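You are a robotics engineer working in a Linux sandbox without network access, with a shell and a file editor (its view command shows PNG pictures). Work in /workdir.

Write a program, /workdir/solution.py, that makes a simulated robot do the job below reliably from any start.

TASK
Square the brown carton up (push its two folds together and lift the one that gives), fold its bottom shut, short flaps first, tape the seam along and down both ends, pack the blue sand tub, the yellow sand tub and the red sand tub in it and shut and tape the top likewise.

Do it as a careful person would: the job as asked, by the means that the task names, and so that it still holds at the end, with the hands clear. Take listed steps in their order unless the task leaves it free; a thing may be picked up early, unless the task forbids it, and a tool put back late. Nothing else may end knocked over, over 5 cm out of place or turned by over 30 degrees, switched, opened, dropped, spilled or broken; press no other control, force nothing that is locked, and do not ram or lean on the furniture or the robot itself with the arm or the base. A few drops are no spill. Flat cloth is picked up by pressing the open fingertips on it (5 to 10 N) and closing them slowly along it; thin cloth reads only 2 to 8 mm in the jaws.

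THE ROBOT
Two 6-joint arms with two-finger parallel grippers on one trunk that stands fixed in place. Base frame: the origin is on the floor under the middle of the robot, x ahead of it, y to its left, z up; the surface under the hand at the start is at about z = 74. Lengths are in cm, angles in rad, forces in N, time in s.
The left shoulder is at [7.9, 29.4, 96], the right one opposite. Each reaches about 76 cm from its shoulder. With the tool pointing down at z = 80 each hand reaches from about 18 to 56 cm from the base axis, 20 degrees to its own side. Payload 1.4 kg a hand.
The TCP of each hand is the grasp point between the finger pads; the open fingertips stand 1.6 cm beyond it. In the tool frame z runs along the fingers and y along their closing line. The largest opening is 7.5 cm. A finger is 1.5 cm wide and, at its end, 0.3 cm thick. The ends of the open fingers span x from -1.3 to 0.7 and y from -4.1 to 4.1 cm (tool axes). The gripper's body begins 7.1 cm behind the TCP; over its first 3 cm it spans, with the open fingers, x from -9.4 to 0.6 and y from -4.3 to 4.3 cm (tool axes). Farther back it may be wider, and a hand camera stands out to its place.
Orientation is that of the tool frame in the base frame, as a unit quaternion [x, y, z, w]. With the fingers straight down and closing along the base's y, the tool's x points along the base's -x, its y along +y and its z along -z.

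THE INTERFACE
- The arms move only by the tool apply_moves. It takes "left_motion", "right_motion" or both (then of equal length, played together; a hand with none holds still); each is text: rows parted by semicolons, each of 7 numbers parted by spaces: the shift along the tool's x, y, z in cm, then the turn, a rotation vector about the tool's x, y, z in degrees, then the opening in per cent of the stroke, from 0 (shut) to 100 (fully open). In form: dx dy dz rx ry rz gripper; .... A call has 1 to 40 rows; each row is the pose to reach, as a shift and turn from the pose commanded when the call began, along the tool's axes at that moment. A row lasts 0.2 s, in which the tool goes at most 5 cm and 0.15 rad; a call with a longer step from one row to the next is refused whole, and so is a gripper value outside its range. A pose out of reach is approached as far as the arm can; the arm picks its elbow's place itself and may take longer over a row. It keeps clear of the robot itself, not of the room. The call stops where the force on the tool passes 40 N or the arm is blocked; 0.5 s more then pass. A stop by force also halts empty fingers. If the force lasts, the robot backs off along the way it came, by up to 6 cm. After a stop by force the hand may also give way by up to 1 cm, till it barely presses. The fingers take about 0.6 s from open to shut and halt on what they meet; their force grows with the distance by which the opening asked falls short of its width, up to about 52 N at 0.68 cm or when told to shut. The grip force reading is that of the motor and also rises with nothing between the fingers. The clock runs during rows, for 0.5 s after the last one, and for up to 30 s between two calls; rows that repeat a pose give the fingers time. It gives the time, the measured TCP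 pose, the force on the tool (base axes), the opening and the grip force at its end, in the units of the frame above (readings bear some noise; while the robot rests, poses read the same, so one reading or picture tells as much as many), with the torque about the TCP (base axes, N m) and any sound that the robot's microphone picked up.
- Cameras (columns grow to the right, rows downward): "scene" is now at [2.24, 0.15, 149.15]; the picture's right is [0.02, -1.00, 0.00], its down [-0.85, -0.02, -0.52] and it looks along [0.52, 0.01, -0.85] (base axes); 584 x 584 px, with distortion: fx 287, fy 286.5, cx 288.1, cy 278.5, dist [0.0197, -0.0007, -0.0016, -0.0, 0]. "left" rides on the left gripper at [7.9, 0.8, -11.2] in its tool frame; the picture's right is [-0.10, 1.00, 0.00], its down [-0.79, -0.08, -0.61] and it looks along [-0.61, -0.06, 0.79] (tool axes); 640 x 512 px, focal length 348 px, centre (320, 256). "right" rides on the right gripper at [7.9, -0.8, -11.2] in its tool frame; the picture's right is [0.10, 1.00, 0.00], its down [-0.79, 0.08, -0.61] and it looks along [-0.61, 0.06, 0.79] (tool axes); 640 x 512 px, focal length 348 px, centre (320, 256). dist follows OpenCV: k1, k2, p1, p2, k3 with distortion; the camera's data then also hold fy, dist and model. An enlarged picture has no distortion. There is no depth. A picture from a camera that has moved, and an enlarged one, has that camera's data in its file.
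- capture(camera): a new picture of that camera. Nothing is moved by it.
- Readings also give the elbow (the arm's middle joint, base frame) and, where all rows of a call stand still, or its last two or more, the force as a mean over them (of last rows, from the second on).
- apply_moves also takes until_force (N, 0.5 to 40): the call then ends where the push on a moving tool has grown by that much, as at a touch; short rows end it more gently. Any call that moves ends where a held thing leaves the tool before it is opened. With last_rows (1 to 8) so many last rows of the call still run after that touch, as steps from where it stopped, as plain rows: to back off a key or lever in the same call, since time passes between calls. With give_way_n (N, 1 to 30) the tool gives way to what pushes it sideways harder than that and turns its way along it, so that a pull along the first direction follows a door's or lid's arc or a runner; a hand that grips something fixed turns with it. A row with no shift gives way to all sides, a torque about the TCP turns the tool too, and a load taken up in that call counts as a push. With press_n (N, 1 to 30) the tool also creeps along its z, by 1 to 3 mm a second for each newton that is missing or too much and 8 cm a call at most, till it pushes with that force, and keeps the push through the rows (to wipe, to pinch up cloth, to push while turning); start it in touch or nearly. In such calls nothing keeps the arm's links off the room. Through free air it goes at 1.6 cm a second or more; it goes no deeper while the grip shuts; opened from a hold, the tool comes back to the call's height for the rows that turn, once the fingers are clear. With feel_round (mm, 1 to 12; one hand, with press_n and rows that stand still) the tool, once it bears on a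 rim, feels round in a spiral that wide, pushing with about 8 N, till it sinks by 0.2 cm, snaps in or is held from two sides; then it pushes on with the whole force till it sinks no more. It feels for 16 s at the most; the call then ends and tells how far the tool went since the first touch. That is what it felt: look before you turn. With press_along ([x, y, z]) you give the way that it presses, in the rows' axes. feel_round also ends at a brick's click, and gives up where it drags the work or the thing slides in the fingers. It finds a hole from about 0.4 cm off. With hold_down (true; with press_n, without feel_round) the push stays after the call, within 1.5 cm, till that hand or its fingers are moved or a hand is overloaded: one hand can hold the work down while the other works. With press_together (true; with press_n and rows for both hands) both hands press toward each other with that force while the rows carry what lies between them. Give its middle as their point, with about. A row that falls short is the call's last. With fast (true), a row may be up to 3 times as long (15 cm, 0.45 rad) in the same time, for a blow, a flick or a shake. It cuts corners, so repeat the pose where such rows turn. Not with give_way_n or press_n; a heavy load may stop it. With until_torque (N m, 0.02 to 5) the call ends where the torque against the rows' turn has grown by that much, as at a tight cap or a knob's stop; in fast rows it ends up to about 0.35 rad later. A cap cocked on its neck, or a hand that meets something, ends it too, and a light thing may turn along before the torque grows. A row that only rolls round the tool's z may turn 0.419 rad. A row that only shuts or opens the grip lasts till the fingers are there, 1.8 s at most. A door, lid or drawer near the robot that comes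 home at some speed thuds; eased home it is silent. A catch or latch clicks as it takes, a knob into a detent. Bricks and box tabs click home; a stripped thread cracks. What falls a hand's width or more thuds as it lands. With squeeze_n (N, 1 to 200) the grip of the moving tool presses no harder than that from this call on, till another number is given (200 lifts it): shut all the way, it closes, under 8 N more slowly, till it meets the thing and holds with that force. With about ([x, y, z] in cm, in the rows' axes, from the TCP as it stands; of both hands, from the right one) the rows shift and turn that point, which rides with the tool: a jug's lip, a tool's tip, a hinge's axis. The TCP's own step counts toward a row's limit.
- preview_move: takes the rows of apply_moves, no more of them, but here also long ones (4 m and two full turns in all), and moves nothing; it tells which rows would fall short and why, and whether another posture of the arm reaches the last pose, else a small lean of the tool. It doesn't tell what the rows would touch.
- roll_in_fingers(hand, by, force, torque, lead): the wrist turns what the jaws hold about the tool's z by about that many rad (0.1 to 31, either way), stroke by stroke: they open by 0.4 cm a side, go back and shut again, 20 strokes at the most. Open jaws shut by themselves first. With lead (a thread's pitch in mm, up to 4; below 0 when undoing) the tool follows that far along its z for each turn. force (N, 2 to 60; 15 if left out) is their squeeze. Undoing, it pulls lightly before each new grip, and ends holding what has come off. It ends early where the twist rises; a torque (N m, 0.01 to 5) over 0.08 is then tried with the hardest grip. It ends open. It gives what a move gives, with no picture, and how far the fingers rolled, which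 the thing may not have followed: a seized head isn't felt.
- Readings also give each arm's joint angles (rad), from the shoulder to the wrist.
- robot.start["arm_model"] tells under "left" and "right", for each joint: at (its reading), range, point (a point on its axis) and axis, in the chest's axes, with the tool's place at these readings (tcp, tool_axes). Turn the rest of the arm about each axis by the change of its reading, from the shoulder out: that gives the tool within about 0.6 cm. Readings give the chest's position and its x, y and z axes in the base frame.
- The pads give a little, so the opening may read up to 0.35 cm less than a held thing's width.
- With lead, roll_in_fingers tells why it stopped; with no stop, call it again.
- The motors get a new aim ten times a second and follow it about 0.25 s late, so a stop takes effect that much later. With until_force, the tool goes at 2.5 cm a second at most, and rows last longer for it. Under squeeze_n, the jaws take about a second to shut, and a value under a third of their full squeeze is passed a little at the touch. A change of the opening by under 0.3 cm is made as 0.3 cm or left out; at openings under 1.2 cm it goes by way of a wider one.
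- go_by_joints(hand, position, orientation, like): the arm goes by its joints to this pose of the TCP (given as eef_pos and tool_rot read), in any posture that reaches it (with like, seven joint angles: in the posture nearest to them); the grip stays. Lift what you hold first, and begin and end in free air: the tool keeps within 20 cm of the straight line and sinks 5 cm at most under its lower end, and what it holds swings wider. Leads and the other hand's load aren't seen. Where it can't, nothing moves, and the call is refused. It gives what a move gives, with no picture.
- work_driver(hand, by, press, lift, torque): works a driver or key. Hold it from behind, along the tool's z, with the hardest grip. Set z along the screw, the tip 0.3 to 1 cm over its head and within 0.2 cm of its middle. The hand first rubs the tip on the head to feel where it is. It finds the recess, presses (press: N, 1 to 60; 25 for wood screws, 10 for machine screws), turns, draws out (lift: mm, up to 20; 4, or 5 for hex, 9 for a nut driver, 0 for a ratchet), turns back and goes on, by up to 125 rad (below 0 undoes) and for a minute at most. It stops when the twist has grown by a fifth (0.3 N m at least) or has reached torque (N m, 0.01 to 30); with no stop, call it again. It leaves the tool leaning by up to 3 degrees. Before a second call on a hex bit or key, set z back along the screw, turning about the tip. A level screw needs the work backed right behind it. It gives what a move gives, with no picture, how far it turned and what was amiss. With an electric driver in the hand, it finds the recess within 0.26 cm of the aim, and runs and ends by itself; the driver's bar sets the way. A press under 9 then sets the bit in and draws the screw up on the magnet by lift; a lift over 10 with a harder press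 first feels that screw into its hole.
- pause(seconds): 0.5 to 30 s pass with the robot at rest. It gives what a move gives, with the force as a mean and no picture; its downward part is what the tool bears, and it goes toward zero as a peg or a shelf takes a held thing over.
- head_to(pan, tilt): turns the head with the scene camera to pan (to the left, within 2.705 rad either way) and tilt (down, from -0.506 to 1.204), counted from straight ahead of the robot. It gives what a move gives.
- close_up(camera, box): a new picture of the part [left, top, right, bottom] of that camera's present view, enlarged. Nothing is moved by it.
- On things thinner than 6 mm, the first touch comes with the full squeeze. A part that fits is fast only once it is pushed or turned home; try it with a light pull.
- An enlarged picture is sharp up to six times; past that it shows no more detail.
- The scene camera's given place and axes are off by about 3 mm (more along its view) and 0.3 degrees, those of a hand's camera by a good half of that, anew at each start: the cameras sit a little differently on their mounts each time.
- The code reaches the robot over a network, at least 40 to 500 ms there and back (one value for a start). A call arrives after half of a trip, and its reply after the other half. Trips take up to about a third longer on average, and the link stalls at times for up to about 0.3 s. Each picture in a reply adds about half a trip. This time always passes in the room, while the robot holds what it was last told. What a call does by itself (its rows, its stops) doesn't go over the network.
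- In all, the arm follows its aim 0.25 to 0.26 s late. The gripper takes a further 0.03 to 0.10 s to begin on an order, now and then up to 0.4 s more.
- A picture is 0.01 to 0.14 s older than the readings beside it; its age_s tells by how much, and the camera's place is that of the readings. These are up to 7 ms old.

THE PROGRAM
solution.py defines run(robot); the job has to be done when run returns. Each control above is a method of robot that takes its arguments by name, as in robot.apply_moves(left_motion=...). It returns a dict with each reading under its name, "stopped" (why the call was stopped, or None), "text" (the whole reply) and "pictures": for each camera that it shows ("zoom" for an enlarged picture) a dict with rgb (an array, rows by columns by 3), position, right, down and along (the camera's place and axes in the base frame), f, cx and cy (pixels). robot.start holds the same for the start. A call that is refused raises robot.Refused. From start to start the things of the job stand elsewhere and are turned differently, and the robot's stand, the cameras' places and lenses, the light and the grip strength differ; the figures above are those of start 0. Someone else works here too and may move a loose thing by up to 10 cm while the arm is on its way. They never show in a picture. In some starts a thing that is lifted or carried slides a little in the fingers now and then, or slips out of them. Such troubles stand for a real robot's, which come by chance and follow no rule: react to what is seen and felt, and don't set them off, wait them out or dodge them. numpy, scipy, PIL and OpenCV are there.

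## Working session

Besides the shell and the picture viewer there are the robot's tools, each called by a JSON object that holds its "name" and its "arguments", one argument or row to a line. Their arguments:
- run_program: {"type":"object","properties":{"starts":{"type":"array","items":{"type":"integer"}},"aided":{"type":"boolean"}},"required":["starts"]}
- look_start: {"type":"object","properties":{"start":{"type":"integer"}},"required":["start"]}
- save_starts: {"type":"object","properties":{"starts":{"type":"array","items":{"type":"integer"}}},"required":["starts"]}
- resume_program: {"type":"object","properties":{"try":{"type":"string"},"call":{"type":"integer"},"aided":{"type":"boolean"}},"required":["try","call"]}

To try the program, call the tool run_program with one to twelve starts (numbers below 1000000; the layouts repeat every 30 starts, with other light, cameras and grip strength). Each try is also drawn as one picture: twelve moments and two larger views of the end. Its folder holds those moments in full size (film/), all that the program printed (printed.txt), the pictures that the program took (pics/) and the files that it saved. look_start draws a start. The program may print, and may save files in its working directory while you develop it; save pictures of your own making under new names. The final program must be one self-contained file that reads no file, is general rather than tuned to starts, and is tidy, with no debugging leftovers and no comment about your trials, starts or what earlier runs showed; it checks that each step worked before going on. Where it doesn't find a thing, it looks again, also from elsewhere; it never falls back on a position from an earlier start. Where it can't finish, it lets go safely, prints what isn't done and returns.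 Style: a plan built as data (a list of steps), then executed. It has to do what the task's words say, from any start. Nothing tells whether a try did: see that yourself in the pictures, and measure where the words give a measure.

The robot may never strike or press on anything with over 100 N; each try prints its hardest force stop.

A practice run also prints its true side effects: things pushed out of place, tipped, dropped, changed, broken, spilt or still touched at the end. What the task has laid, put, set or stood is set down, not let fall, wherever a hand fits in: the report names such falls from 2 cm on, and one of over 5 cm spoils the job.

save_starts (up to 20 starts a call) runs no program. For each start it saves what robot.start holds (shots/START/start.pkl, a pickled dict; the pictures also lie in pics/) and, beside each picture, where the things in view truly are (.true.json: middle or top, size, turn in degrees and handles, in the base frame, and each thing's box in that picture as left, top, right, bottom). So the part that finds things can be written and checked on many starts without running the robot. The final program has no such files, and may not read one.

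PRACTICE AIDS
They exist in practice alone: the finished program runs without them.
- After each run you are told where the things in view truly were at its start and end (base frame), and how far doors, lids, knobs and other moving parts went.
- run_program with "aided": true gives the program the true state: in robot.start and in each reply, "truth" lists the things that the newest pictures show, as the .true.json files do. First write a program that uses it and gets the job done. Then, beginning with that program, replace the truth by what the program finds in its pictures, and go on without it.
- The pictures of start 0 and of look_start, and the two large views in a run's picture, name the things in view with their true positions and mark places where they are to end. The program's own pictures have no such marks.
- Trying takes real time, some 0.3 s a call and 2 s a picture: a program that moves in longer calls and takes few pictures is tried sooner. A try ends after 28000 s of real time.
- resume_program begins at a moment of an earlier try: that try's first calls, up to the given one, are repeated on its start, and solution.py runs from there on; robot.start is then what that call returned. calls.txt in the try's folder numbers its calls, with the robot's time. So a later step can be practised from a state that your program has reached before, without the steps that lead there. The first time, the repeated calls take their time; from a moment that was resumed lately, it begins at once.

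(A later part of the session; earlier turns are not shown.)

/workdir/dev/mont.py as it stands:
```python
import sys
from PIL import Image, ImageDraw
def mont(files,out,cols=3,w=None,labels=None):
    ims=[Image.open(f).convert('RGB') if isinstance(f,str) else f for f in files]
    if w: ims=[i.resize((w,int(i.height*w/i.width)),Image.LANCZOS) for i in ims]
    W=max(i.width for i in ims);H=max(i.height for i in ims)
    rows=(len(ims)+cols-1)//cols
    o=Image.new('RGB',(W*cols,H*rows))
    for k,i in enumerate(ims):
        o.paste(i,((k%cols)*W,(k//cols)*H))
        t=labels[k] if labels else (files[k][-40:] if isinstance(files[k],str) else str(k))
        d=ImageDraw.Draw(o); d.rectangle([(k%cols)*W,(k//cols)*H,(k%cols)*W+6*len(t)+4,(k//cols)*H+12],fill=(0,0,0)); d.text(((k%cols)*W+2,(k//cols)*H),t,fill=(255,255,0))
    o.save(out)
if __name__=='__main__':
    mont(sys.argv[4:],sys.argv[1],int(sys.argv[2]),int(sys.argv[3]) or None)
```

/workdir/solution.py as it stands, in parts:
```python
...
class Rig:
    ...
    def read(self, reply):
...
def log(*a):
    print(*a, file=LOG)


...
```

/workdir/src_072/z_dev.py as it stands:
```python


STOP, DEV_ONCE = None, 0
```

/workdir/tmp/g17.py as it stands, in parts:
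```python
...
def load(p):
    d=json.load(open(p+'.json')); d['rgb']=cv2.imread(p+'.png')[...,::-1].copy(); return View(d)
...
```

```bash
cd /workdir && cat src/d_carton.py src/f_plan.py
```

```text
# ---------------------------------------------------------------- squaring and standing the carton

def lies_in_place(job, place, distance, angle):
    box = see_box(job)
    return norm((box.centre - place.centre)[:2]) < distance and abs(box.yaw - place.yaw) < angle


def flat_is_in_place(job):
    return job.stance != FLAT or lies_in_place(job, job.flat, 2.2, 6)


# Tilts and rolls at which a finger bears with its rough end or back, not with its smooth edge.
GRIPPING_LEANS = ((25, 0), (33, 0), (45, -85), (52, -80), (56, -70))


def slide_flat(job):
    """Press a fingertip of each hand on the flat carton, and draw it to the place where it is squared."""
    if flat_is_in_place(job):
        return
    rig, flat = job.rig, job.box
    rig.left.point = rig.right.point = TIP
    grips = {hand: (on_flat(job, flat, hand) - flat.centre) @ turn(Z, flat.yaw) for hand in HANDS}
    leans = {}

    def place(hand, share):
        centre, yaw = (a + share * (b - a) for a, b in zip(flat, job.flat))
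        return centre + turn(Z, yaw) @ grips[hand]

    def tip(hand, share, above=0.0, push=0.0, drag=0.0):
        at, onward = place(hand, share), place(hand, share + 0.1) - place(hand, share - 0.1)
        R = lean(heading(at - rig.arms[hand].points[0]), *leans[hand])
        return Way(at + above * Z, R, 0, drag * onward / max(norm(onward), 0.4) - push * Z)

    for hand, arm in rig.arms.items():
        for leans[hand] in GRIPPING_LEANS:
            if arm.ease([tip(hand, share, above) for share in (0, 1) for above in (0, 4)]) > 0.18:
                break
        log('   lean', hand, leans[hand], arm.ease([tip(hand, share, above) for share in (0, 1) for above in (0, 4)]))  #DEV
        rig.travel(arm, tip(hand, 0, 4))
    confirm_box(job)
    rig.move(**{hand: [tip(hand, 0), tip(hand, 0, 0, 7)] for hand in HANDS}, step=0.5)
    rig.follow(only=X + Y, **{hand: [tip(hand, share, 0, 7, 1.5) for share in (0.2, 0.4, 0.6, 0.8, 1, 1)] for hand in HANDS})
    rig.move(**{hand: [Way(arm.at(), force=NO_PUSH), Way(arm.at() + 4 * Z)] for hand, arm in rig.arms.items()})
    job.expect(box=job.flat)
    park(job)


def pin_flat(job, place, s, n):
    """Slide the left fingertips onto the rim by which the lower layer juts out, and press that down."""
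    rig, arm = job.rig, job.rig.left
    place = level(place, rig.feel(arm, place + 0.7 * Z) + 0.3)
    rig.follow(only=Z, left=[Way(place + ahead * n, force=NO_PUSH) for ahead in (0, 0, 0.6, 1.2, 1.8, 2.4)])
    rig.move(left=Way(place + 3.2 * n - 1.2 * Z), step=0.5)
    landing = arm.at()
    rig.move(left=Way(landing, force=1.5 * n - 2.7 * s - 10 * Z))
    log('   PIN', f1(landing - place), f1(arm.at() - landing))  #DEV
    if (arm.at() - landing)[2] < -1.1:
        raise Trouble('the left finger slipped off the flat carton')


def square(job):
    """Hold the flat carton down, push its right fold toward the left one and lift it.

    The creases spring back, so the walls are taken well past upright.
    """
    rig, flat = job.rig, see_box(job)
    middle, s, n = level(flat.centre, TABLE), flat.s, flat.n
    R_left = turn(s, -38) @ lean(flat.yaw - 180, 25)
    R_right = turn(n, 40) @ turn(s, -27) @ lean(flat.yaw - 90)
    rig.left.point, rig.right.point = vec(0.7, 0, 1.6), vec(0, -3.75, 1.6)
    pin, fold = middle - 1.5 * s - 14.5 * n, middle - 27.2 * s - 1.5 * n
    rig.travel(rig.left, Way(pin + 6 * Z, R_left, 0))
    rig.travel(rig.right, Way(fold + 6 * Z, R_right, 100))
    confirm_box(job)
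    rig.move(left=Way(pin + Z), right=Way(fold + Z), step=2)
    fold = level(fold, rig.feel(rig.right, fold + 0.7 * Z))
    rig.move(right=Way(fold - 0.3 * Z, force=NO_PUSH))
    pin_flat(job, pin, s, n)
    rig.move(right=Way(fold + 1.7 * s + 0.2 * Z, force=4 * s), step=0.7)
    angles()  #DEV
    if (rig.right.at() - rig.right.goal()) @ s > 1.2:
        raise Trouble('the flat carton slid from under the left finger')
    hinge = middle - HALF_LENGTH * s + 0.5 * Z - 1.5 * n
    rig.right.point = vec(0, -3.75, 1.2)

    def arc(angle, radius, push):
        out = sin(angle) * Z - cos(angle) * s
        R = R_right @ turn(Y, 15 * np.clip((angle - 70) / 50, 0, 1))
        return Way(hinge + radius * out, R, force=-push * out * max(0, 1 - angle / 90))

    rig.move(right=[arc(a, 14.5, 4) for a in range(5, 91, 5)] + [arc(a, 13.5, 4) for a in range(95, 138, 6)], step=1.5)
    angles()  #DEV
    rig.wait(6)
    rig.move(right=[arc(a, 13.5, 0) for a in range(130, 65, -10)])
    rig.move(left=[Way(force=NO_PUSH), Way(pin - 2.5 * n + 7 * Z)], right=Way(rig.right.goal() + 4 * Z - 4 * s))
    job.expect(LYING, Box(middle + n, flat.yaw))
    park(job)


def is_square(job):
    see_box(job, (FLAT, LYING))
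    return job.stance == LYING and abs(job.carton[3] - 90) < 14


def pinch_board(job, arm):
    job.rig.move(**{arm.name: Way(grip=0)}, hold=2)
    if not 0.05 < arm.width < 0.7:
        raise Trouble('the %s hand has missed the flap' % arm.name)


def stand(job, stance):
    """Pinch the upper flap of the lying carton and tumble it onto its far end."""
    if job.stance == stance:
        return
    rig, arm, box, bench = job.rig, job.rig.right, see_box(job), job.bench
    foot = FLAP + 0.15 if stance == BOTTOM_UP else BOARD
    hinge = box.centre - HALF_HEIGHT * box.n + (HALF_WIDTH + BOARD / 2) * Z
    arm.point = TCP

    def pinch(hinge, tilt, yaw):
        R = lean(yaw - 90, tilt, 90)
        return Way(hinge - 5.5 * R[:, 2] - 5 * toward(yaw), R)

    def tumbled(angle, short=2.0, above=-0.3):
        lever = (HALF_WIDTH + SIDE + BOARD / 2) * Z - (2 * HALF_HEIGHT + foot) * bench.n
        return bench.centre - (SIDE + short) * bench.n + above * Z + turn(bench.s, angle) @ lever

    take = pinch(hinge, 60, box.yaw)
    before = hinge - 6 * box.n - 5 * box.s + Z
    rig.travel(arm, Way(before - 3.5 * box.n + 3 * Z, take.R, 100))
    confirm_box(job)
    rig.move(right=[Way(before), take], step=2)
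    pinch_board(job, arm)
    rig.move(right=[pinch(hinge + 6 * Z, 60, box.yaw), pinch(tumbled(55, 2, 3), 20, bench.yaw)], step=2)
    rig.move(right=[pinch(tumbled(a), tilt, bench.yaw) for a, tilt in ((55, 20), (65, 20), (75, 20), (83, 22), (90, 25))]
             + [pinch(tumbled(90, 0, 0), 25, bench.yaw)], step=1.5)
    rig.move(right=Way(grip=60), hold=1)
    rig.move(right=Way(arm.goal() - 6 * arm.aim[1][:, 2]))
    job.expect(stance, bench)
    park(job, 'right')


def is_standing(job, stance):
    see_box(job, (stance, LYING if stance == BOTTOM_UP else LYING_TAPED))
    return job.stance == stance


# ---------------------------------------------------------------- folding the flaps

def on_flap(box, inward, angle, radius, off):
    """A point on the flap that folds toward inward: so far from its crease, and so far off its outer face."""
    long = abs(inward @ box.n) > 0.5
    crease = box.rim - (HALF_WIDTH + BOARD / 2) * inward if long else box.rim - BOARD * Z - (HALF_LENGTH + BOARD / 2) * inward
    return crease + radius * (sin(angle) * inward + cos(angle) * Z) + off * (sin(angle) * Z - cos(angle) * inward)


def folding_push(inward, angle, radius, stiffness, lag=0):
    """The push that a crease of this stiffness (N m / rad) takes; it yields from about 52 degrees on."""
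    size = stiffness * math.radians(np.clip(angle, 0, 52)) / radius * 100
    return size * (cos(angle - lag) * inward - sin(angle - lag) * Z)


def pinch_long_flap(box, flap, along, tilt, angle, radius, grip, force):
    """The left hand's place on the near or the far long flap."""
    side = 1 if flap == FAR else -1
    R = turn(box.s, -side * angle) @ lean(box.yaw - 180, tilt)
    return Way(on_flap(box, -side * box.n, angle, radius, 0) + along * box.s, R, grip, force)


def spread(job):
    """Bend both long flaps outward, so that the short ones can pass between them."""
    rig, box = job.rig, see_box(job)
    s, n = box.s, box.n
    rig.left.point, rig.right.point = TCP, TIP
    farthest = [on_flap(box, -n, *pose, -0.6) + 4.5 * s for pose in ((20, 10.5), (-35, 6))]
    R_right = max((lean(azimuth, tilt) for tilt in (38, 44) for azimuth in (55, 48, 41)),
                  key=lambda R: rig.right.ease([Way(place, R) for place in farthest]))

    def pinch(angle, radius=6.0, grip=0, stiffness=0.0):
        return pinch_long_flap(box, NEAR, 6.5, 55, angle, radius, grip, folding_push(-n, -angle, radius, stiffness))

    def tip(angle, radius=6.0, stiffness=0.0):
        return Way(on_flap(box, -n, angle, radius, -0.6) + 4.5 * s, R_right, 0, folding_push(n, -angle, radius, stiffness))

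    rig.travel(rig.left, pinch(-10, 12, 50))
    confirm_box(job)
    rig.move(left=[pinch(0, 9, 50), pinch(0, 6, 50)], step=2)
    pinch_board(job, rig.left)
    rig.travel(rig.right, tip(20, 10.5))
    rig.move(right=tip(22, 6.5), step=2.5)
    sweep = range(10, -36, -5)
    rig.move(left=[pinch(min(0, a), stiffness=0.45) for a in sweep], right=[tip(a, stiffness=0.5) for a in sweep], step=1, hold=6)
    angles()  #DEV
    rig.move(left=[pinch(-20), pinch(-8), pinch(-8)], right=[tip(-20), tip(20), tip(20, 10.5)], step=2)
    rig.move(left=[pinch(-8, 6, 50), pinch(-8, 6, 50), pinch(-10, 11, 50)], step=2)
    job.expect(flaps=(-11, -8, *job.flaps[LEFT:]))
    park(job)


def is_spread(job):
    see_box(job, scan=(NEAR, FAR))
    return job.flaps[:LEFT].max() < 3


def fold_short_flaps(job):
    """Push both short flaps in at once, well past shut or down to the tubs, so that they stay down."""
    rig, box = job.rig, see_box(job)
    deepest = 150 if job.stance == BOTTOM_UP else 120
    inward = dict(left=-box.s, right=box.s)
    rig.left.point = rig.right.point = TIP

    def tip(hand, extra, angle, radius, stiffness):
        first, last = dict(left=(lean(box.yaw - 155, 42 + extra), lean(box.yaw - 135, 40 + extra / 3)),
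                           right=(lean(55 - extra, 40), lean(box.yaw - 45, 28 + extra / 2)))[hand]
        R = blend(first, last, np.clip((angle - 50) / 60, 0, 1))
        return Way(on_flap(box, inward[hand], angle, radius, 0.8), R, 0, folding_push(inward[hand], angle, radius, stiffness, 12))

    def tips(*poses):
        return {hand: [tip(hand, extras[hand], *pose) for pose in poses] for hand in HANDS}

    farthest = ((-35, 7.5, 0), (10, 7, 0), (50, 6, 0), (80, 8, 0), (110, 8, 0))
    extras = {hand: max(range(0, 21, 4), key=lambda extra: arm.ease([tip(hand, extra, *pose) for pose in farthest]))
              for hand, arm in rig.arms.items()}
    log('   extras', extras)  #DEV
    for hand, (way,) in tips((-35, 7.5, 0)).items():
        rig.travel(rig.arms[hand], way)
    confirm_box(job)
    rig.move(**tips((-20, 6.6, 0)))
    rig.follow(**tips(*[(a, 6.0, 0.4) for a in range(0, deepest + 1, 10)]))
    angles()  #DEV
    rig.wait(10)
    rig.move(**tips((110, 6.2, 0.2), (85, 6.2, 0), (30, 7, 0), (-35, 7.5, 0)))
    job.expect(flaps=(*job.flaps[:LEFT], 82, 82))
    park(job)


def short_flaps_are_folded(job):
    see_box(job, scan=(LEFT, RIGHT))
    return job.flaps[LEFT:].min() > 62


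def tuck_short_flaps(job, box, pinch):
    """Hold both short flaps down with the open right hand, while the left one draws the near flap over them."""
    rig, s, n = job.rig, box.s, box.n
    R = lean(box.yaw, 26, 90)
    rig.right.point = TIP + 3.9 * np.sign(R[:, 1] @ s) * Y
    spot = box.rim + 5.2 * s - 1.6 * n - 1.2 * Z
    above = Way(spot + 14 * Z - 5 * s + 2 * n, turn(s, -20) @ R, 100)
    between = Way(spot + 7 * Z - 2 * s + 0.5 * n, turn(s, -4) @ R)
    rig.travel(rig.right, above)
    rig.move(right=[between, Way(spot + 3.5 * Z, R), Way(spot, force=-5 * Z)], step=1.5)
    angles()  #DEV
    rig.move(left=pinch(34, 0, 2), swing=0.06)
    angles()  #DEV
    rig.move(right=[Way(spot + 3 * Z, force=NO_PUSH), between, above], step=2)


def fold_long_flap(job, flap):
    """Pinch a long flap by its left end, and keep it folded till its crease has set.

    The second flap is held nearer to its crease, so that the fingers pass the edge of the first.
    """
    rig, arm, box = job.rig, job.rig.left, see_box(job)
    along, radius = (9.5, 4.8) if job.flaps[NEAR + FAR - flap] > 20 else (9.0, 6.2)

    def pinch(angle, grip=0, push=0.0, back=0.0):
        way = pinch_long_flap(box, flap, along, 76, angle, radius, grip, -push * Z)
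        return way._replace(p=way.p - back * way.R[:, 2])

    first = max(-5, job.flaps[flap])
    arm.point = TCP
    rig.travel(arm, pinch(first, 55, 0, 7))
    confirm_box(job)
    rig.move(left=pinch(first, 55), step=2)
    pinch_board(job, arm)
    if job.stance == UPRIGHT and job.flaps[:LEFT].max() < 20:
        tuck_short_flaps(job, box, pinch)
        first = 34
    rig.move(left=[pinch(angle, 0, 5) for angle in (0, 15, 30, 45, 60, 75, 84) if angle > first], swing=0.06)
    rig.wait(8)
    angles()  #DEV
    rig.move(left=[pinch(60, 0, 3), pinch(50), pinch(50, 40), pinch(50, 40), pinch(50, 40, 0, 7)], step=2)
    job.flaps[flap] = 46
    job.expect(flaps=(*job.flaps[:LEFT], 88, 88))
    park(job)


def long_flap_is_folded(job, flap):
    see_box(job, scan=(NEAR, FAR))
    return job.flaps[flap] > 33


# ---------------------------------------------------------------- turning the carton

TAPING_YAW = 131


def carry(job, route, axes):
    """Squeeze the carton's end walls between the two shut hands and take it along a route.

    The route yields the middle between the hands, the yaw and the hands' pitch; axes gives both tools' axes for these two.
    """
    rig, squeeze = job.rig, 5
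    rig.left.point = rig.right.point = TIP
    walls = [END + 0.2, END + 0.2]

    def hands(middle, yaw, pitch, gap=0.0, push=0.0, back=0.0):
        return [Way(middle + (wall + gap) * out - back * R[:, 2], R, 0, -push * out)
                for wall, out, R in zip(walls, (toward(yaw), -toward(yaw)), axes(yaw, pitch))]

    def go(*poses, **pace):
        rig.move(*map(list, zip(*poses)), **pace)

    def away(middle, yaw, pitch):
        return hands(middle, yaw, pitch, 2.5, 0, 5)

    pose = next(route)
    for arm, way in zip(rig.arms.values(), away(*pose)):
        rig.travel(arm, way)
    confirm_box(job)
    go(hands(*pose, 2.5), hands(*pose), hands(*pose, 0, squeeze), step=1.5, hold=2)
    walls[:] = [(arm.at() - pose[0]) @ toward(pose[1]) * side for arm, side in zip(rig.arms.values(), (1, -1))]
    log('   WALLS', np.round(walls, 1))  #DEV
    if abs(sum(walls) - 2 * END) > 3.5:
        raise Trouble('the hands have missed the end walls')
    go(hands(*pose, 0, squeeze))
    for onward in route:
        count = max(1, int(max(abs(onward[1] - pose[1]), abs(onward[2] - pose[2])) / 8))
        go(*[hands(*(a + (b - a) * k / count for a, b in zip(pose, onward)), 0, squeeze) for k in range(1, count + 1)], step=1.2, swing=0.08)
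        carton_fit()  #DEV
        pose = onward
    go(hands(*pose), hands(*pose, 2.5), away(*pose), step=2)


def is_turned(job, place):
    return lies_in_place(job, getattr(job, place), 3, 6)


def swivel(job, place):
    """Slide and turn the carton on the table. It slips between the fingers, so what it lags is looked at and made up for."""
    def axes(yaw, pitch):
        s = toward(yaw)
        return lean(yaw - 170, 45, -90), turn(s, -pitch) @ frame(sin(9) * s - cos(9) * Z, toward(yaw - 90))

    def pose(box):
        return level(box.centre, job.box.centre[2] + 1) - 3 * box.n, box.yaw, np.interp(box.yaw, (90, 142), (35, 61))

    def route(goal):
        yield pose(job.box)
        yield pose(goal)
        job.expect(box=goal)
        yield pose(goal._replace(yaw=goal.yaw + np.clip(goal.yaw - see_box(job).yaw, -7, 6)))
        job.expect(box=goal)

    if not is_turned(job, place):
        carry(job, route(getattr(job, place)), axes)
        park(job)


def against_end(inward, n, splay, pitch):
    """Tool axes that put a finger's rough back on an end wall; the pitch is counted from straight down toward n."""
    return frame(sin(splay) * inward + cos(splay) * (sin(pitch) * n - cos(pitch) * Z), np.cross(Z, n))


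def lay_down(job):
    """Tilt the taped carton onto its far edge, draw that edge nearer, and ease the carton over onto a long wall."""
    def axes(yaw, pitch):
        s, n = toward(yaw), toward(yaw - 90)
        return against_end(-s, n, 50, pitch), against_end(s, n, 35, pitch)

    def tilted(edge, yaw, angle, press=0.0):
        lever = turn(toward(yaw), angle) @ ((HALF_HEIGHT + FLAP - 1) * Z - (SIDE + 3) * toward(yaw - 90))
        return edge + lever - press * Z, yaw, 58 - 0.35 * angle

    box = see_box(job)
    goal = vec(max(51, job.bench.centre[0] + 1), job.bench.centre[1], TABLE)
    first, last = level(box.centre + SIDE * box.n, TABLE), goal - 7 * X
    route = [tilted(first, box.yaw, 0), tilted(first, box.yaw, 18), tilted(last, 90, 22)]
    route += [tilted(last, 90, angle, 0.7) for angle in (35, 48, 60, 72)] + [(goal - X + (SIDE + 3.3) * Z, 90, 35)]
    carry(job, iter(route), axes)
    job.expect(LYING_TAPED, Box(goal + 5 * X, 90), (0, 0, 0, 0))
    park(job)


def is_laid_down(job):
    """Standing, the carton has the same outline either way up; only the tape tells which way it is."""
    job.flaps[:] = 0
    see_box(job, (LYING_TAPED, UPRIGHT))
    if job.stance == UPRIGHT:
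        job.expect(BOTTOM_UP, flaps=(90, 90, 90, 90))
        if tape_cover(job)[0] < 0.6:
            job.expect(UPRIGHT, flaps=(0, 0, 0, 0))
    return job.stance != BOTTOM_UP


# ---------------------------------------------------------------- the plan

Step = namedtuple('Step', 'name action check details back', defaults=(None, (), 0))
Step.__doc__ = 'Action and check take the job and the details; a step that fails is tried again from so many steps back.'
ATTEMPTS = 4


def closing(end):
    return [
        Step('spread the long %s flaps' % end, spread, is_spread),
        Step('fold the short %s flaps' % end, fold_short_flaps, short_flaps_are_folded, back=1),
        Step('fold the near %s flap' % end, fold_long_flap, long_flap_is_folded, (NEAR,)),
        Step('fold the far %s flap' % end, fold_long_flap, long_flap_is_folded, (FAR,)),
        Step('lay the gun ready for the %s' % end, move_gun, gun_lies_at, ('gun_rest',)),
        Step('turn the carton for taping its %s' % end, swivel, is_turned, ('taping',)),
        Step('tape the %s' % end, tape, is_taped, back=2),
    ]


PLAN = [
    Step('find the things', survey),
    *[Step('calibrate the %s arm' % hand, calibrate, None, (hand,)) for hand in HANDS],
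    Step('slide the flat carton into reach', slide_flat, flat_is_in_place),
    Step('square the carton', square, is_square, back=1),
    Step('stand the carton bottom up', stand, is_standing, (BOTTOM_UP,)),
    *closing('bottom'),
    Step('turn the carton back', swivel, is_turned, ('bench',)),
    Step('lay the carton down', lay_down, is_laid_down, back=1),
    Step('stand the carton upright', stand, is_standing, (UPRIGHT,)),
    closing('top')[0],
    *[Step('pack the %s tub' % colour, pack, is_packed, (colour,)) for colour in COLOURS],
    *closing('top')[1:],
    Step('put the gun back', move_gun, gun_lies_at, ('gun_home',)),
]


def back_off(job, arm):
    """Stop pushing, let go of any flap and draw the hand out of the work."""
    def go(*ways):
        job.rig.move(**{arm.name: list(ways)}, step=1.3)

    def clearance():
        return min(block.gap(arm.balls(arm.q)).min() for block in job.rig.blocks.values())

    if arm.width < 1.2:
        arm.release()
    away = Z if arm.put_back else unit(0.8 * Z - arm.aim[1][:, 2])
    if 0.05 < arm.width < 0.7:
        away = -arm.aim[1][:, 2]
        go(Way(arm.at(), None, 40, NO_PUSH), Way(), Way(), Way())
    elif arm.last_push.any():
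        go(Way(arm.at(), force=NO_PUSH), Way(arm.at() - 0.35 * arm.last_push))
    elif not arm.put_back and arm.grip < 1 < arm.width:
        go(Way(grip=100), Way(), Way(), Way())
    for _ in range(8):
        if clearance() > (0.5 if arm.put_back else 2):
            break
        go(Way(arm.goal() + 2.5 * away))


def recover(job):
    """Draw both hands back, set down what they hold and park them, as far as each of these can be done."""
    if job.box:
        job.expect(flaps=(*np.minimum(job.flaps[:LEFT], 50), *job.flaps[LEFT:]))
    arms = job.rig.arms.values()
    moves = [partial(back_off, job, arm) for arm in arms]
    moves += [move for arm in arms for move in (lambda arm=arm: arm.put_back and arm.put_back(), partial(park, job, arm.name))]
    for move in moves:
        try:
            move()
        except Trouble as trouble:
            print('While recovering:', trouble)
            log('   RECOVER', trouble)  #DEV


def attempt(job, step):
    """Do a step and check it. A step that was cut short may have had its effect all the same."""
    done = True
    try:
        step.action(job, *step.details)
    except Trouble as trouble:
        print('Trouble with "%s": %s.' % (step.name, trouble))
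        dev_trouble(trouble)  #DEV
        recover(job)
        done = False
    try:
        return step.check(job, *step.details) if step.check else done
    except Trouble as trouble:
        print('Cannot check "%s": %s.' % (step.name, trouble))
        dev_trouble(trouble)  #DEV
        return False


def run(robot):
    job = Job(robot)
    failures = [0] * len(PLAN)
    k = 0
    k = resume(job)  #DEV
    while k < len(PLAN):
        log('==', k, PLAN[k].name)  #DEV
        if attempt(job, PLAN[k]):
            if mark(job, k): return  #DEV
            k += 1
            continue
        failures[k] += 1
        log('FAILED', k, PLAN[k].name)  #DEV
        if DEV_ONCE and sum(failures) >= DEV_ONCE: return  #DEV
        if failures[k] == ATTEMPTS:
            recover(job)
            print('Not done: %s.' % '; '.join(step.name for step in PLAN[k:]))
            return
        k -= PLAN[k].back
    print('The carton is packed and taped.')
```

```bash
cd /workdir && cat dev/lg.sh dev/mk.sh dev/cat.sh; cat tmp/b6.py; ls runs/088_start4/pics | grep right | head; ls runs/088_start17/pics | grep right | head -8; W=230 dev/lg.sh 088_start4 | tail -40
```

```text
#!/bin/bash
# compact log of a run: dev/lg.sh 069[_start5] [from-step] [to-step]
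cd /workdir; f=$(ls -d runs/$1*|head -1)/log.txt
awk -v a=${2:-0} -v b=${3:-99} '/^==/{n=$2} n>=a&&n<=b' $f | grep -v '^   F \|^MARK\|(22.0 42.0 97.0)\|(20.0 -50.0 97.0)' | sed 's/\([ =]\)-0\.0\b/\10/g; s/\([ (]\)-\?0\.0\([ )]\)/\10\2/g' | awk '/^   BOX/{b=$0; if(last=="B"){skip=1;next}} /^   ANG/{if(skip){skip=0;next}} /^==/{print;last="B";next} {last="";print}' | cut -c1-${W:-220}
#!/bin/bash
# usage: [R=018:mark] [N=lines] dev/mk.sh extra files...   (dev build + dry run)
cd /workdir; cat src/a_base.py src/dev.py src/b_things.py src/c_*.py src/d_carton.py src/e_*.py src/f_plan.py src/t_truth.py src/z_dev.py "$@" > solution.py 2>/dev/null
if [ -n "$R" ]; then python3 - "$R" <<'P'
import sys,glob,pickle
t,m=sys.argv[1].split(':')
d=sorted(glob.glob('runs/%s*'%t))[0]
tm,st=pickle.load(open('%s/state_%s.pkl'%(d,m),'rb'))
calls=[l.split() for l in open(d+'/calls.txt') if l.split() and l.split()[0].isdigit()]
c=[int(l[0]) for l in calls if float(l[1])<=tm+0.051][-1]
open('solution.py','a').write('\nRESUME = %r\nRESUME_AT = %r\n'%(st,m))
print('resume try',d[5:],'call',c)
P
fi
python3 -m py_compile solution.py
./py dev/dry.py 2>&1 | cut -c1-400 | tail -${N:-2}
#!/bin/bash
cd /workdir; cat src/a_base.py src/dev.py src/b_things.py src/c_*.py src/d_carton.py src/e_*.py src/f_plan.py src/t_truth.py src/z_dev.py "$@" > solution.py 2>/dev/null; python3 -m py_compile solution.py
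import sys,json,numpy as np,cv2,glob,pickle
g={'__name__':'lib'}; exec(open('/workdir/runs/081_start14/solution.py').read(),g); globals().update({k:v for k,v in g.items() if k!='__name__'})
class R:
    start=pickle.load(open('/workdir/shots/5/start.pkl','rb'))
for d,tag in (('081_start17','B'),('081_start25','B'),('081_start20','B'),('081_start9','B'),('081_start14','p'),('081_start22','p'),('080_start8','p'),('080_start5','p'),('080_start27','p')):
    job=Job(R); arm=job.rig.left
    st=pickle.loads(pickle.load(open('/workdir/runs/%s/state_2.pkl'%d,'rb'))[1])
    arm.dq,arm.dp=st['arms']['left']['dq'],st['arms']['left']['dp']
    out=[]
    for p,Rr in ((vec(45,-17,92),lean(-49,50)),(vec(53.5,-13.5,75),lean(-43,52,-80)),(vec(46,-22,75),turn(Y,-38)@lean(-90,25))):
        q=arm.solve(p-Rr@TIP,Rr)[0]
        a,b=arm.fk(q),arm.chain(q)
        out.append(f1(a[0]-b[0])+f1(np.degrees(rotvec(a[1]@b[1].T))))
    print(d,tag,f1(np.degrees(arm.dq)),*out)
000_right.json
000_right.png
257_right.json
257_right.png
267_right.json
267_right.png
277_right.json
277_right.png
000_right.json
000_right.png
257_right.json
257_right.png
294_right.json
294_right.png
334_right.json
334_right.png
   SEEN red tape gun (64.8 -54.3) 
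   share 1 tilt 49 0.14377724737889164
t533 r (54.5 -60.7 81.2) e(-0.2 0 0.3) w6.0 
   HAND gun [10  0  0  0  0  0  0  0  0] (-0.1)
TROUBLE the tape gun has been moved [('move_gun', 1925), ('take_gun', 1879)]
   BENT 0
   ANG Bbf=47 Btf=1 Bw=93 fbf=46 ftf=1 lbf=89 ltf=0 lw=87 rbf=90 rtf=-0 rw=87 [38.0, -21.0, 86.6] -84.0 90
t535 r (53.5 -61.2 83.4) e(-0.2 0.2 -0.7) w6.0 
t536 r (52.4 -61.7 85.6) e(0 0.2 -0.5) w6.0 
   GUN 67.9 -51.9 yaw 23.8 misfit 0.07
   SEEN red tape gun (64.8 -54.3) 
FAILED 10 lay the gun ready for the bottom
== 10 lay the gun ready for the bottom
   GUN 67.9 -51.9 yaw 23.8 misfit 0.07
   SEEN red tape gun (64.8 -54.3) 
   share 1 tilt 49 0.14377742749464684
t550 r (54.5 -60.7 81.2) e(-0.3 -0.2 0) w6.0 
   HAND gun [10  0  0  0  0  0  0  0  0] (-0.3)
TROUBLE the tape gun has been moved [('move_gun', 1925), ('take_gun', 1879)]
   BENT
   ANG Bbf=47 Btf=1 Bw=93 fbf=46 ftf=1 lbf=89 ltf=0 lw=87 rbf=90 rtf=-0 rw=87 [38.0, -21.0, 86.6] -84.0 90
t552 r (53.4 -61.1 83.4) e(-0.1 0.2 -0.5) w6.0 
t554 r (52.4 -61.6 85.6) e(-0.1 0.1 -0.5) w6.0 
   GUN 67.9 -51.9 yaw 23.9 misfit 0.07
   SEEN red tape gun (64.8 -54.3) 
FAILED 10 lay the gun ready for the bottom
== 10 lay the gun ready for the bottom
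   GUN 67.8 -51.9 yaw 24.2 misfit 0.07
   SEEN red tape gun (64.8 -54.3) 
   share 1 tilt 49 0.14377583025362073
t568 r (54.5 -60.7 81.2) e(-0.2 0.1 0.2) w6.0 
   HAND gun [10  0  0  0  0  0  0  0  0] (-0.1)
TROUBLE the tape gun has been moved [('move_gun', 1925), ('take_gun', 1879)]
   BENT
   ANG Bbf=47 Btf=1 Bw=93 fbf=46 ftf=1 lbf=89 ltf=0 lw=87 rbf=90 rtf=-0 rw=87 [38.0, -21.0, 86.6] -84.0 90
t570 r (53.5 -61.2 83.4) e(-0.1 0.3 -0.7) w6.0 
t571 r (52.4 -61.7 85.6) e(-0.1 0.3 -0.6) w6.0 
   GUN 67.9 -51.9 yaw 23.9 misfit 0.07
   SEEN red tape gun (64.8 -54.3) 
FAILED 10 lay the gun ready for the bottom
```

```bash
cd /workdir && cat src/dev.py src/t_truth.py src/z_dev.py
```

```text
# ---------------------------------------------------------------- DEV
import pickle, os, sys, traceback
LOG = open('log.txt', 'a', buffering=1) if __name__ != 'lib' else sys.stdout
TRUTH = {}
DEV = dict(quiet=0, time=0, margin=9)


def log(*a):
    print(*a, file=LOG)


def dev_start(start):
    if 'arm_model' not in start:
        start = dict(start, arm_model=ARM0)
        start.setdefault('chest position', [0, 0, 96])
    if not all(h in start.get('pictures', {}) for h in HANDS):
        d = dict(rgb=0, position=[0, 0, 0], right=X, down=Y, along=Z, f=1, cx=0, cy=0)
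        start = dict(start, pictures=dict(left=d, right=d))
    return start


def dev_read(rig, r):
    DEV['time'] = r.get('time', DEV['time']); DEV['rig'] = rig
    for x in r.get('truth') or []:
        TRUTH[x['name']] = x
    DEV['heard'] = ''.join(l[7:] for l in r.get('text', '').split('\n') if l.startswith('heard:'))
    if r.get('truth'): DEV['fresh'] = {x['name']: x for x in r['truth']}


def dev_row(arm, q, margin):
    if margin < DEV['margin']:
        DEV['margin'] = margin; DEV['margin_q'] = (arm.name[0], np.round(q, 2).tolist(), f1(arm.fk(q)[0]))


def dev_closest(arm, p, fit):
    a = math.degrees(norm(fit.fun[3:]) / 5)
    if a > DEV.get('bent', (0,))[0]: DEV['bent'] = (round(a, 1), arm.name[0], f1(p), np.round(fit.x, 2).tolist())


def f1(v):
    return '(' + ' '.join('%.1f' % x for x in v) + ')'


def dev_moved(rig, part, r):
    extra = [l for l in r['text'].split('\n') if l and not l.startswith(('time', 'stops so far', 'stopped in', 'left_', 'right_', 'chest', 'head', 'left joints', 'right joints', 'truth'))]
    if not DEV['quiet'] or r['stopped'] or any(not e.startswith('heard') for e in extra):
        log('t%.0f' % r['time'], *['%s %s e%s%s w%.1f' % (a.name[0], f1(a.goal()), f1(a.at() - a.goal()), ' F' + f1(a.force) + 'lag %.1f*%.2f' % (norm(a.command[0] - a.fk(a.q)[0]), DEV['share'][a.name]) if a.force.any() else '', a.width) for a in part], r['stopped'] or '', *extra)


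def dev_follow(rig, ways, row, extras):
    if not DEV.get('dry'):
        log('   F', *['%s miss %s extra %s' % (h[0], f1(w.p - rig.arms[h].at()), f1(extras[h])) for h, w in zip(ways, row)])


def angles():
    if not TRUTH: return
    ab = lambda n: ''.join(w[0].upper() if w == 'back' else w[0] for w in n.split()[2:])
    c = TRUTH.get('brown carton', {})
    log('   ANG', ' '.join('%s=%.0f' % (ab(n), t['now']) for n, t in sorted(TRUTH.items()) if 'now' in t), c.get('centre'), c.get('yaw'), c.get('tilt'))


def dev_trouble(e):
    log('TROUBLE', e, [(f.name, f.lineno) for f in traceback.extract_tb(e.__traceback__)][1:])
    log('   BENT', *DEV.pop('bent', ()))
    if DEV.get('dry'): raise RuntimeError(e)
    DEV['quiet'] = 0
    try: DEV['rig'].zoom(vec(48, -22, 84), 32); angles()
    except Exception: pass


def mark(job, name):
    rig = job.rig
    log('MARK', name, DEV['time'])
    if DEV.get('bent', (0,))[0] > 1: log('   BENT', *DEV['bent'])
    DEV['bent'] = (0,)
    st = dict(job={k: v for k, v in job.__dict__.items() if k != 'rig'}, blocks=rig.blocks,
              arms={h: {k: getattr(a, k) for k in 'camera dq dp point command aim grip force q adrift'.split()} for h, a in rig.arms.items()})
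    def plain(x):
        if isinstance(x, dict): return {k: plain(v) for k, v in x.items()}
        if isinstance(x, View): return None
        if isinstance(x, tuple) and hasattr(x, '_fields'): return ('NT', type(x).__name__, [plain(v) for v in x])
        if isinstance(x, list): return [plain(v) for v in x]
        return x
    with open('state_%s.pkl' % name, 'wb') as f:
        pickle.dump((DEV['time'], pickle.dumps(plain(st))), f)
    return name == STOP


def resume(job):
    if 'RESUME' not in globals():
        return 0
    def rich(x):
        if isinstance(x, dict): return {k: rich(v) for k, v in x.items()}
        if isinstance(x, tuple) and len(x) == 3 and isinstance(x[0], str) and x[0] == 'NT': return globals()[x[1]](*[rich(v) for v in x[2]])
        if isinstance(x, list): return [rich(v) for v in x]
        return x
    st = rich(pickle.loads(RESUME))
    job.__dict__.update(st['job']); job.rig.blocks = st['blocks']
    for h, d in st['arms'].items():
        job.rig.arms[h].__dict__.update(d)
    job.rig.face(*HEAD_POSES[0])
    return int(RESUME_AT) + 1


ARM0 = {'left': {'at': [0.32498, 0.30177, 0.0, 1.58598, 1.25926, 1.56957, 0.32655], 'range': [[-2.58309, 3.01942], [-1.53589, 2.05949], [0.0, 0.0], [0.03491, 3.05433], [-1.53589, 1.53589], [0.03491, 3.10669], [-2.05949, 2.05949]], 'point': [[6.0, 30.0, -4.09], [7.89, 29.36, 0.0], [7.89, 29.36, 0.0], [15.33, 26.85, 25.21], [39.16, 18.82, 23.27], [42.87, 17.58, 15.85], [39.11, 18.84, 12.34]], 'axis': [[0.0, 0.0, -1.0], [0.3194, 0.9476, 0.0], [0.0, 0.0, 0.0], [0.3194, 0.9476, 0.0], [0.3194, 0.9476, 0.0], [0.9476, -0.3193, -0.0055], [0.0055, -0.0006, 1.0]], 'slides': [False, False, False, False, False, False, False], 'tcp': [34.63, 18.84, -0.74], 'tool_axes': [[-1.0, -0.0014, 0.0055], [-0.0014, 1.0, 0.0006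], [-0.0055, 0.0006, -1.0]]}, 'right': {'at': [0.59376, 0.36722, 0.0, 1.49767, 1.27531, 1.56678, 0.59446], 'range': [[-2.58309, 3.01942], [-1.53589, 2.05949], [0.0, 0.0], [0.03491, 3.05433], [-1.53589, 1.53589], [0.03491, 3.10669], [-2.05949, 2.05949]], 'point': [[6.0, -30.0, -4.09], [7.66, -28.88, 0.0], [7.66, -28.88, 0.0], [15.51, -23.58, 24.64], [36.39, -9.48, 23.28], [39.67, -7.27, 15.89], [36.39, -9.47, 12.35]], 'axis': [[0.0, 0.0, 1.0], [-0.5595, 0.8288, 0.0], [0.0, 0.0, 0.0], [-0.5595, 0.8288, 0.0], [-0.5595, 0.8288, 0.0], [-0.8288, -0.5595, -0.0015], [-0.001, 0.0042, -1.0]], 'slides': [False, False, False, False, False, False, False], 'tcp': [31.98, -9.41, -0.74], 'tool_axes': [[-1.0, 0.0007, 0.001], [0.0007, 1.0, 0.0042], [-0.001, 0.0042, -1.0]]}}


def carton_parts(x, now):
    R = Rotation.from_rotvec(x[3:6]).as_matrix(); u, w, m = R[:, 0], R[:, 1], R[:, 2]
    d, e = cos(x[6]) * u + sin(x[6]) * m, -sin(x[6]) * u + cos(x[6]) * m
    out = {}
    for name, c, inward, h, ax in (('front', -7.5 * d, m, 5.05, u), ('back', 7.5 * d, -m, 5.05, u), ('left', -11 * u, -e, 4.7, d), ('right', 11 * u, e, 4.7, d)):
        c = x[:3] + c - 0.175 * inward
        out['brown carton' + ('' if name == 'front' else ' %s wall' % name)] = (c, None if name == 'front' else w)
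        for end, k in (('top', 1), ('bottom', -1)):
            n = 'brown carton %s %s flap' % (name, end); f = now.get(n, 0)
            out[n] = (c + k * (h + 3.75 * cos(f)) * w + 3.75 * sin(f) * inward, ax)
    return out


def carton_fit(quiet=False):
    T = {k: t for k, t in DEV.get('fresh', {}).items() if 'brown carton' in k and 'inside' not in k and 'centre' in t}
    if DEV.get('dry') or len(T) < 3: return
    now = {k: t['now'] for k, t in T.items() if 'now' in t}
    def res(x):
        P = carton_parts(x, now); r = [0.003 * (x[6] - 90)]
        for k, t in T.items():
            r += list(P[k][0] - t['centre'])
            if 'axis' in t: r += list(10 * np.cross(P[k][1], t['axis']))
            if k.endswith('wall'): r.append(0.3 * (x[6] - (180 - t['now'] if 'back' in k else t['now'])))
        return r
    c0 = np.mean([t['centre'] for t in T.values()], 0)
    fit = min((least_squares(res, np.r_[c0, rotvec(turn(Z, yaw) @ turn(X, p)), 60]) for p in (0, -90, 180, 90) for yaw in (-90,)), key=lambda f: f.cost)
    x = fit.x; R = Rotation.from_rotvec(x[3:6]).as_matrix()
    s = R[:, 0] * np.sign(R[1, 0])
    if not quiet:
        log('   CARTON', f1(x[:3]), 'yaw %.0f roll %.0f' % (heading(s), math.degrees(math.asin(s[2]))), 'pitch %.0f' % math.degrees(math.atan2(R[:, 1] @ toward(heading(s) - 90), R[2, 1])), 'a %.0f' % x[6])
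    return x[:3], heading(s), x[6]


def dev_carton(view, evidence, stance, values, fits):
    t = carton_fit(True)
    err = '' if t is None else 'err %s yaw %.1f skew %.0f' % (f1((carton_axes(stance, *values[:4])[0] - t[0])), values[2] - t[1], t[2])
    log('   BOX', stance, f1(values), 'misfit', ' '.join('%.2f' % f[1] for f in fits), err)
    dev_overlay('box', view, evidence, carton_shape(stance, values))
    angles()


def dev_overlay(name, view, evidence, parts):
    im = view.rgb.copy(); im[evidence == 0] //= 2
    for P in parts: cv2.polylines(im, [cv2.convexHull(np.round(view.pixel(P) * 16).astype(np.int32))], True, (0, 255, 0), 1, cv2.LINE_AA, 4)
    cv2.imwrite('%s_%04d.jpg' % (name, DEV['time']), im[..., ::-1])


def dev_seen(name, p, yaw=None):
    t = DEV.get('fresh', {}).get(name)
    log('   SEEN', name, f1(p[:2]), '' if t is None else 'err ' + f1(np.array(p[:2]) - t['centre'][:2]) + ('' if yaw is None else ' %.1f' % (yaw - t['yaw'])))


def gun_truth(job, seam):
    t = DEV.get('fresh', {}).get('red tape gun')
    if t and not DEV.get('dry'):
        p, R = seam.arm.fk(seam.arm.q)
        c = p + R @ ((vec(-3.8, -0.95, 0) - job.grasp.place) @ job.grasp.axes)
        e = vec(*t['centre']) - c
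        log('   GUN true-model s %.1f n %.1f z %.1f' % (e @ seam.s, e @ seam.n, e[2]), t.get('yaw'), t.get('tilt'))


STOP, DEV_ONCE = None, 0
```

```bash
cd /workdir && ./py dev/mont.py tmp/m.png 3 520 runs/088_start4/pics/257_right.png runs/088_start17/pics/257_right.png runs/088_start17/pics/294_right.png $(ls runs/088_start25/pics/*right.png | sed -n '2p') $(ls runs/088_start9/pics/*right.png | sed -n '2p') $(ls runs/088_start12/pics/*right.png | sed -n '3p')
```

```text
(no output)
```

View /workdir/tmp/m.png

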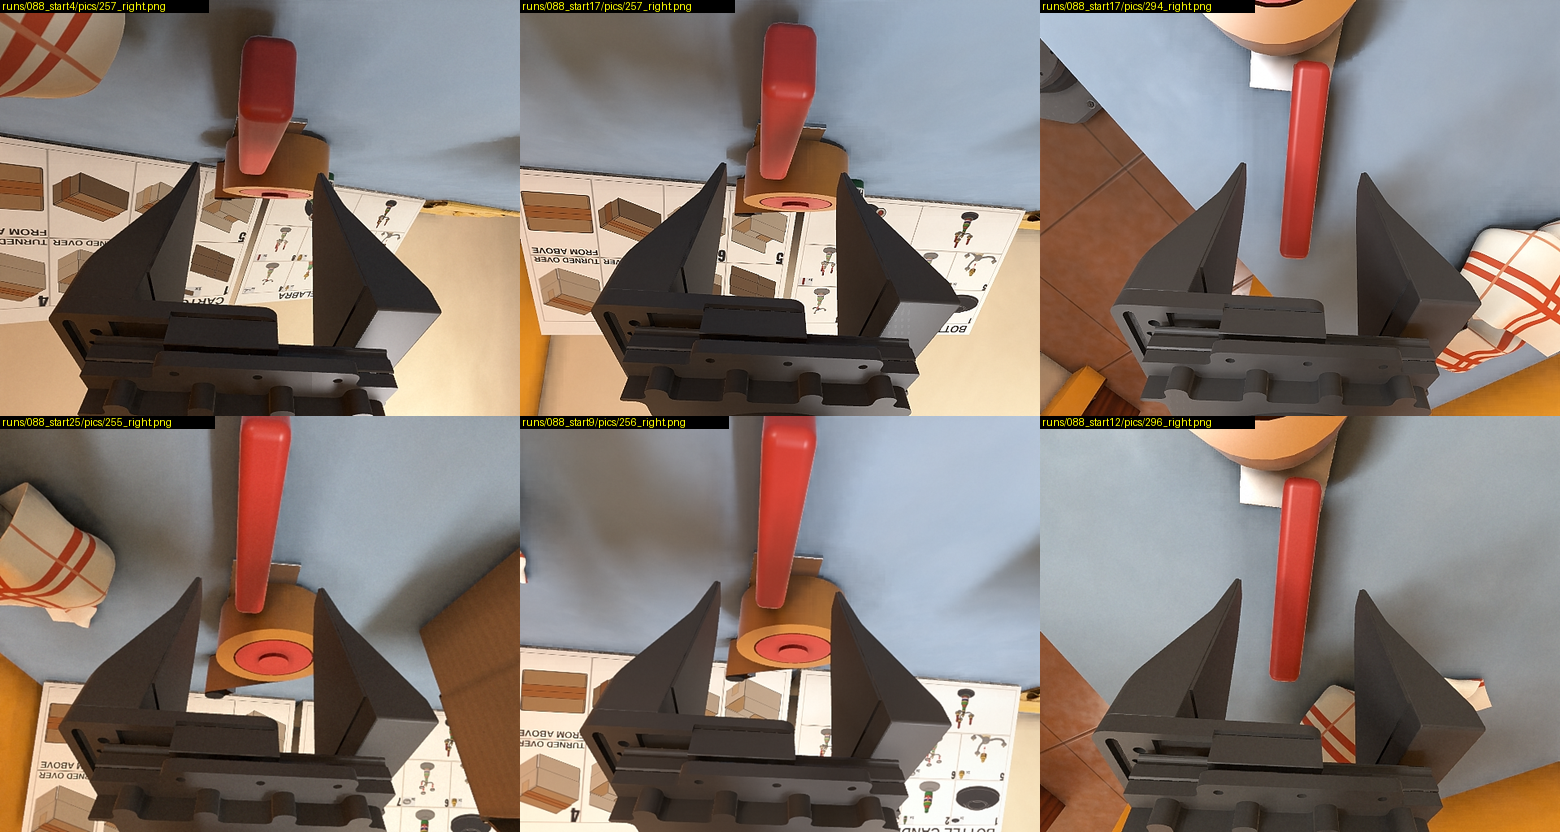

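```bash
cd /workdir && cat > tmp/g1.py <<'E'
import sys,json,numpy as np,cv2,glob,pickle
g={'__name__':'lib'}; exec(open('/workdir/solution.py').read(),g); globals().update({k:v for k,v in g.items() if k!='__name__'})
def table(d):
    return pickle.loads(pickle.load(open('/workdir/runs/%s/state_2.pkl'%d,'rb'))[1])['job']['table']
ims=[]
for d,f in (('088_start4','257'),('088_start17','257'),('088_start17','294'),('088_start25','255'),('088_start9','256'),('088_start12','296')):
    rgb=cv2.imread('runs/%s/pics/%s_right.png'%(d,f))[...,::-1]
    L=np.log(cv2.GaussianBlur(rgb.astype(np.float32),(0,0),0.8)+4)-table(d)
    r,gg,b=np.moveaxis(L,2,0)
    if f=='257':
        for v in (100,150,160,170,180,190,200,210): print(d,v,np.round([(r-gg)[v,315],(gg-b)[v,315]],2),' roll',np.round([(r-gg)[200,375],(gg-b)[200,375]],2),' table',np.round([(r-gg)[v,250],(gg-b)[v,250]],2))
    m=(r-gg>0.45)&(gg-b<0.5*(r-gg))
    o=rgb.copy(); o[m]=(0,255,0); ims.append(cv2.resize(o,(480,384)))
cv2.imwrite('tmp/m.png',np.vstack([np.hstack(ims[:3]),np.hstack(ims[3:])])[...,::-1])
E
./py tmp/g1.py
```

```text
088_start4 100 [1.15 0.2 ]  roll [0.54 0.72]  table [0.08 0.05]
088_start4 150 [0.83 0.35]  roll [0.54 0.72]  table [0.05 0.03]
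088_start4 160 [0.69 0.31]  roll [0.54 0.72]  table [0.07 0.04]
088_start4 170 [0.69 0.29]  roll [0.54 0.72]  table [0.15 0.12]
088_start4 180 [0.74 0.27]  roll [0.54 0.72]  table [0.06 0.05]
088_start4 190 [0.8  0.28]  roll [0.54 0.72]  table [0.05 0.03]
088_start4 200 [0.8  0.27]  roll [0.54 0.72]  table [0.1  0.07]
088_start4 210 [0.78 0.27]  roll [0.54 0.72]  table [0.19 0.19]
088_start17 100 [1.15 0.2 ]  roll [0.5 0.7]  table [0.15 0.14]
088_start17 150 [1.   0.31]  roll [0.5 0.7]  table [0.06 0.04]
088_start17 160 [0.92 0.3 ]  roll [0.5 0.7]  table [0.05 0.03]
088_start17 170 [0.85 0.3 ]  roll [0.5 0.7]  table [0.05 0.03]
088_start17 180 [0.81 0.3 ]  roll [0.5 0.7]  table [0.04 0.02]
088_start17 190 [0.84 0.3 ]  roll [0.5 0.7]  table [0.04 0.02]
088_start17 200 [0.87 0.28]  roll [0.5 0.7]  table [0.04 0.01]
088_start17 210 [0.88 0.28]  roll [0.5 0.7]  table [0.26 0.15]
```

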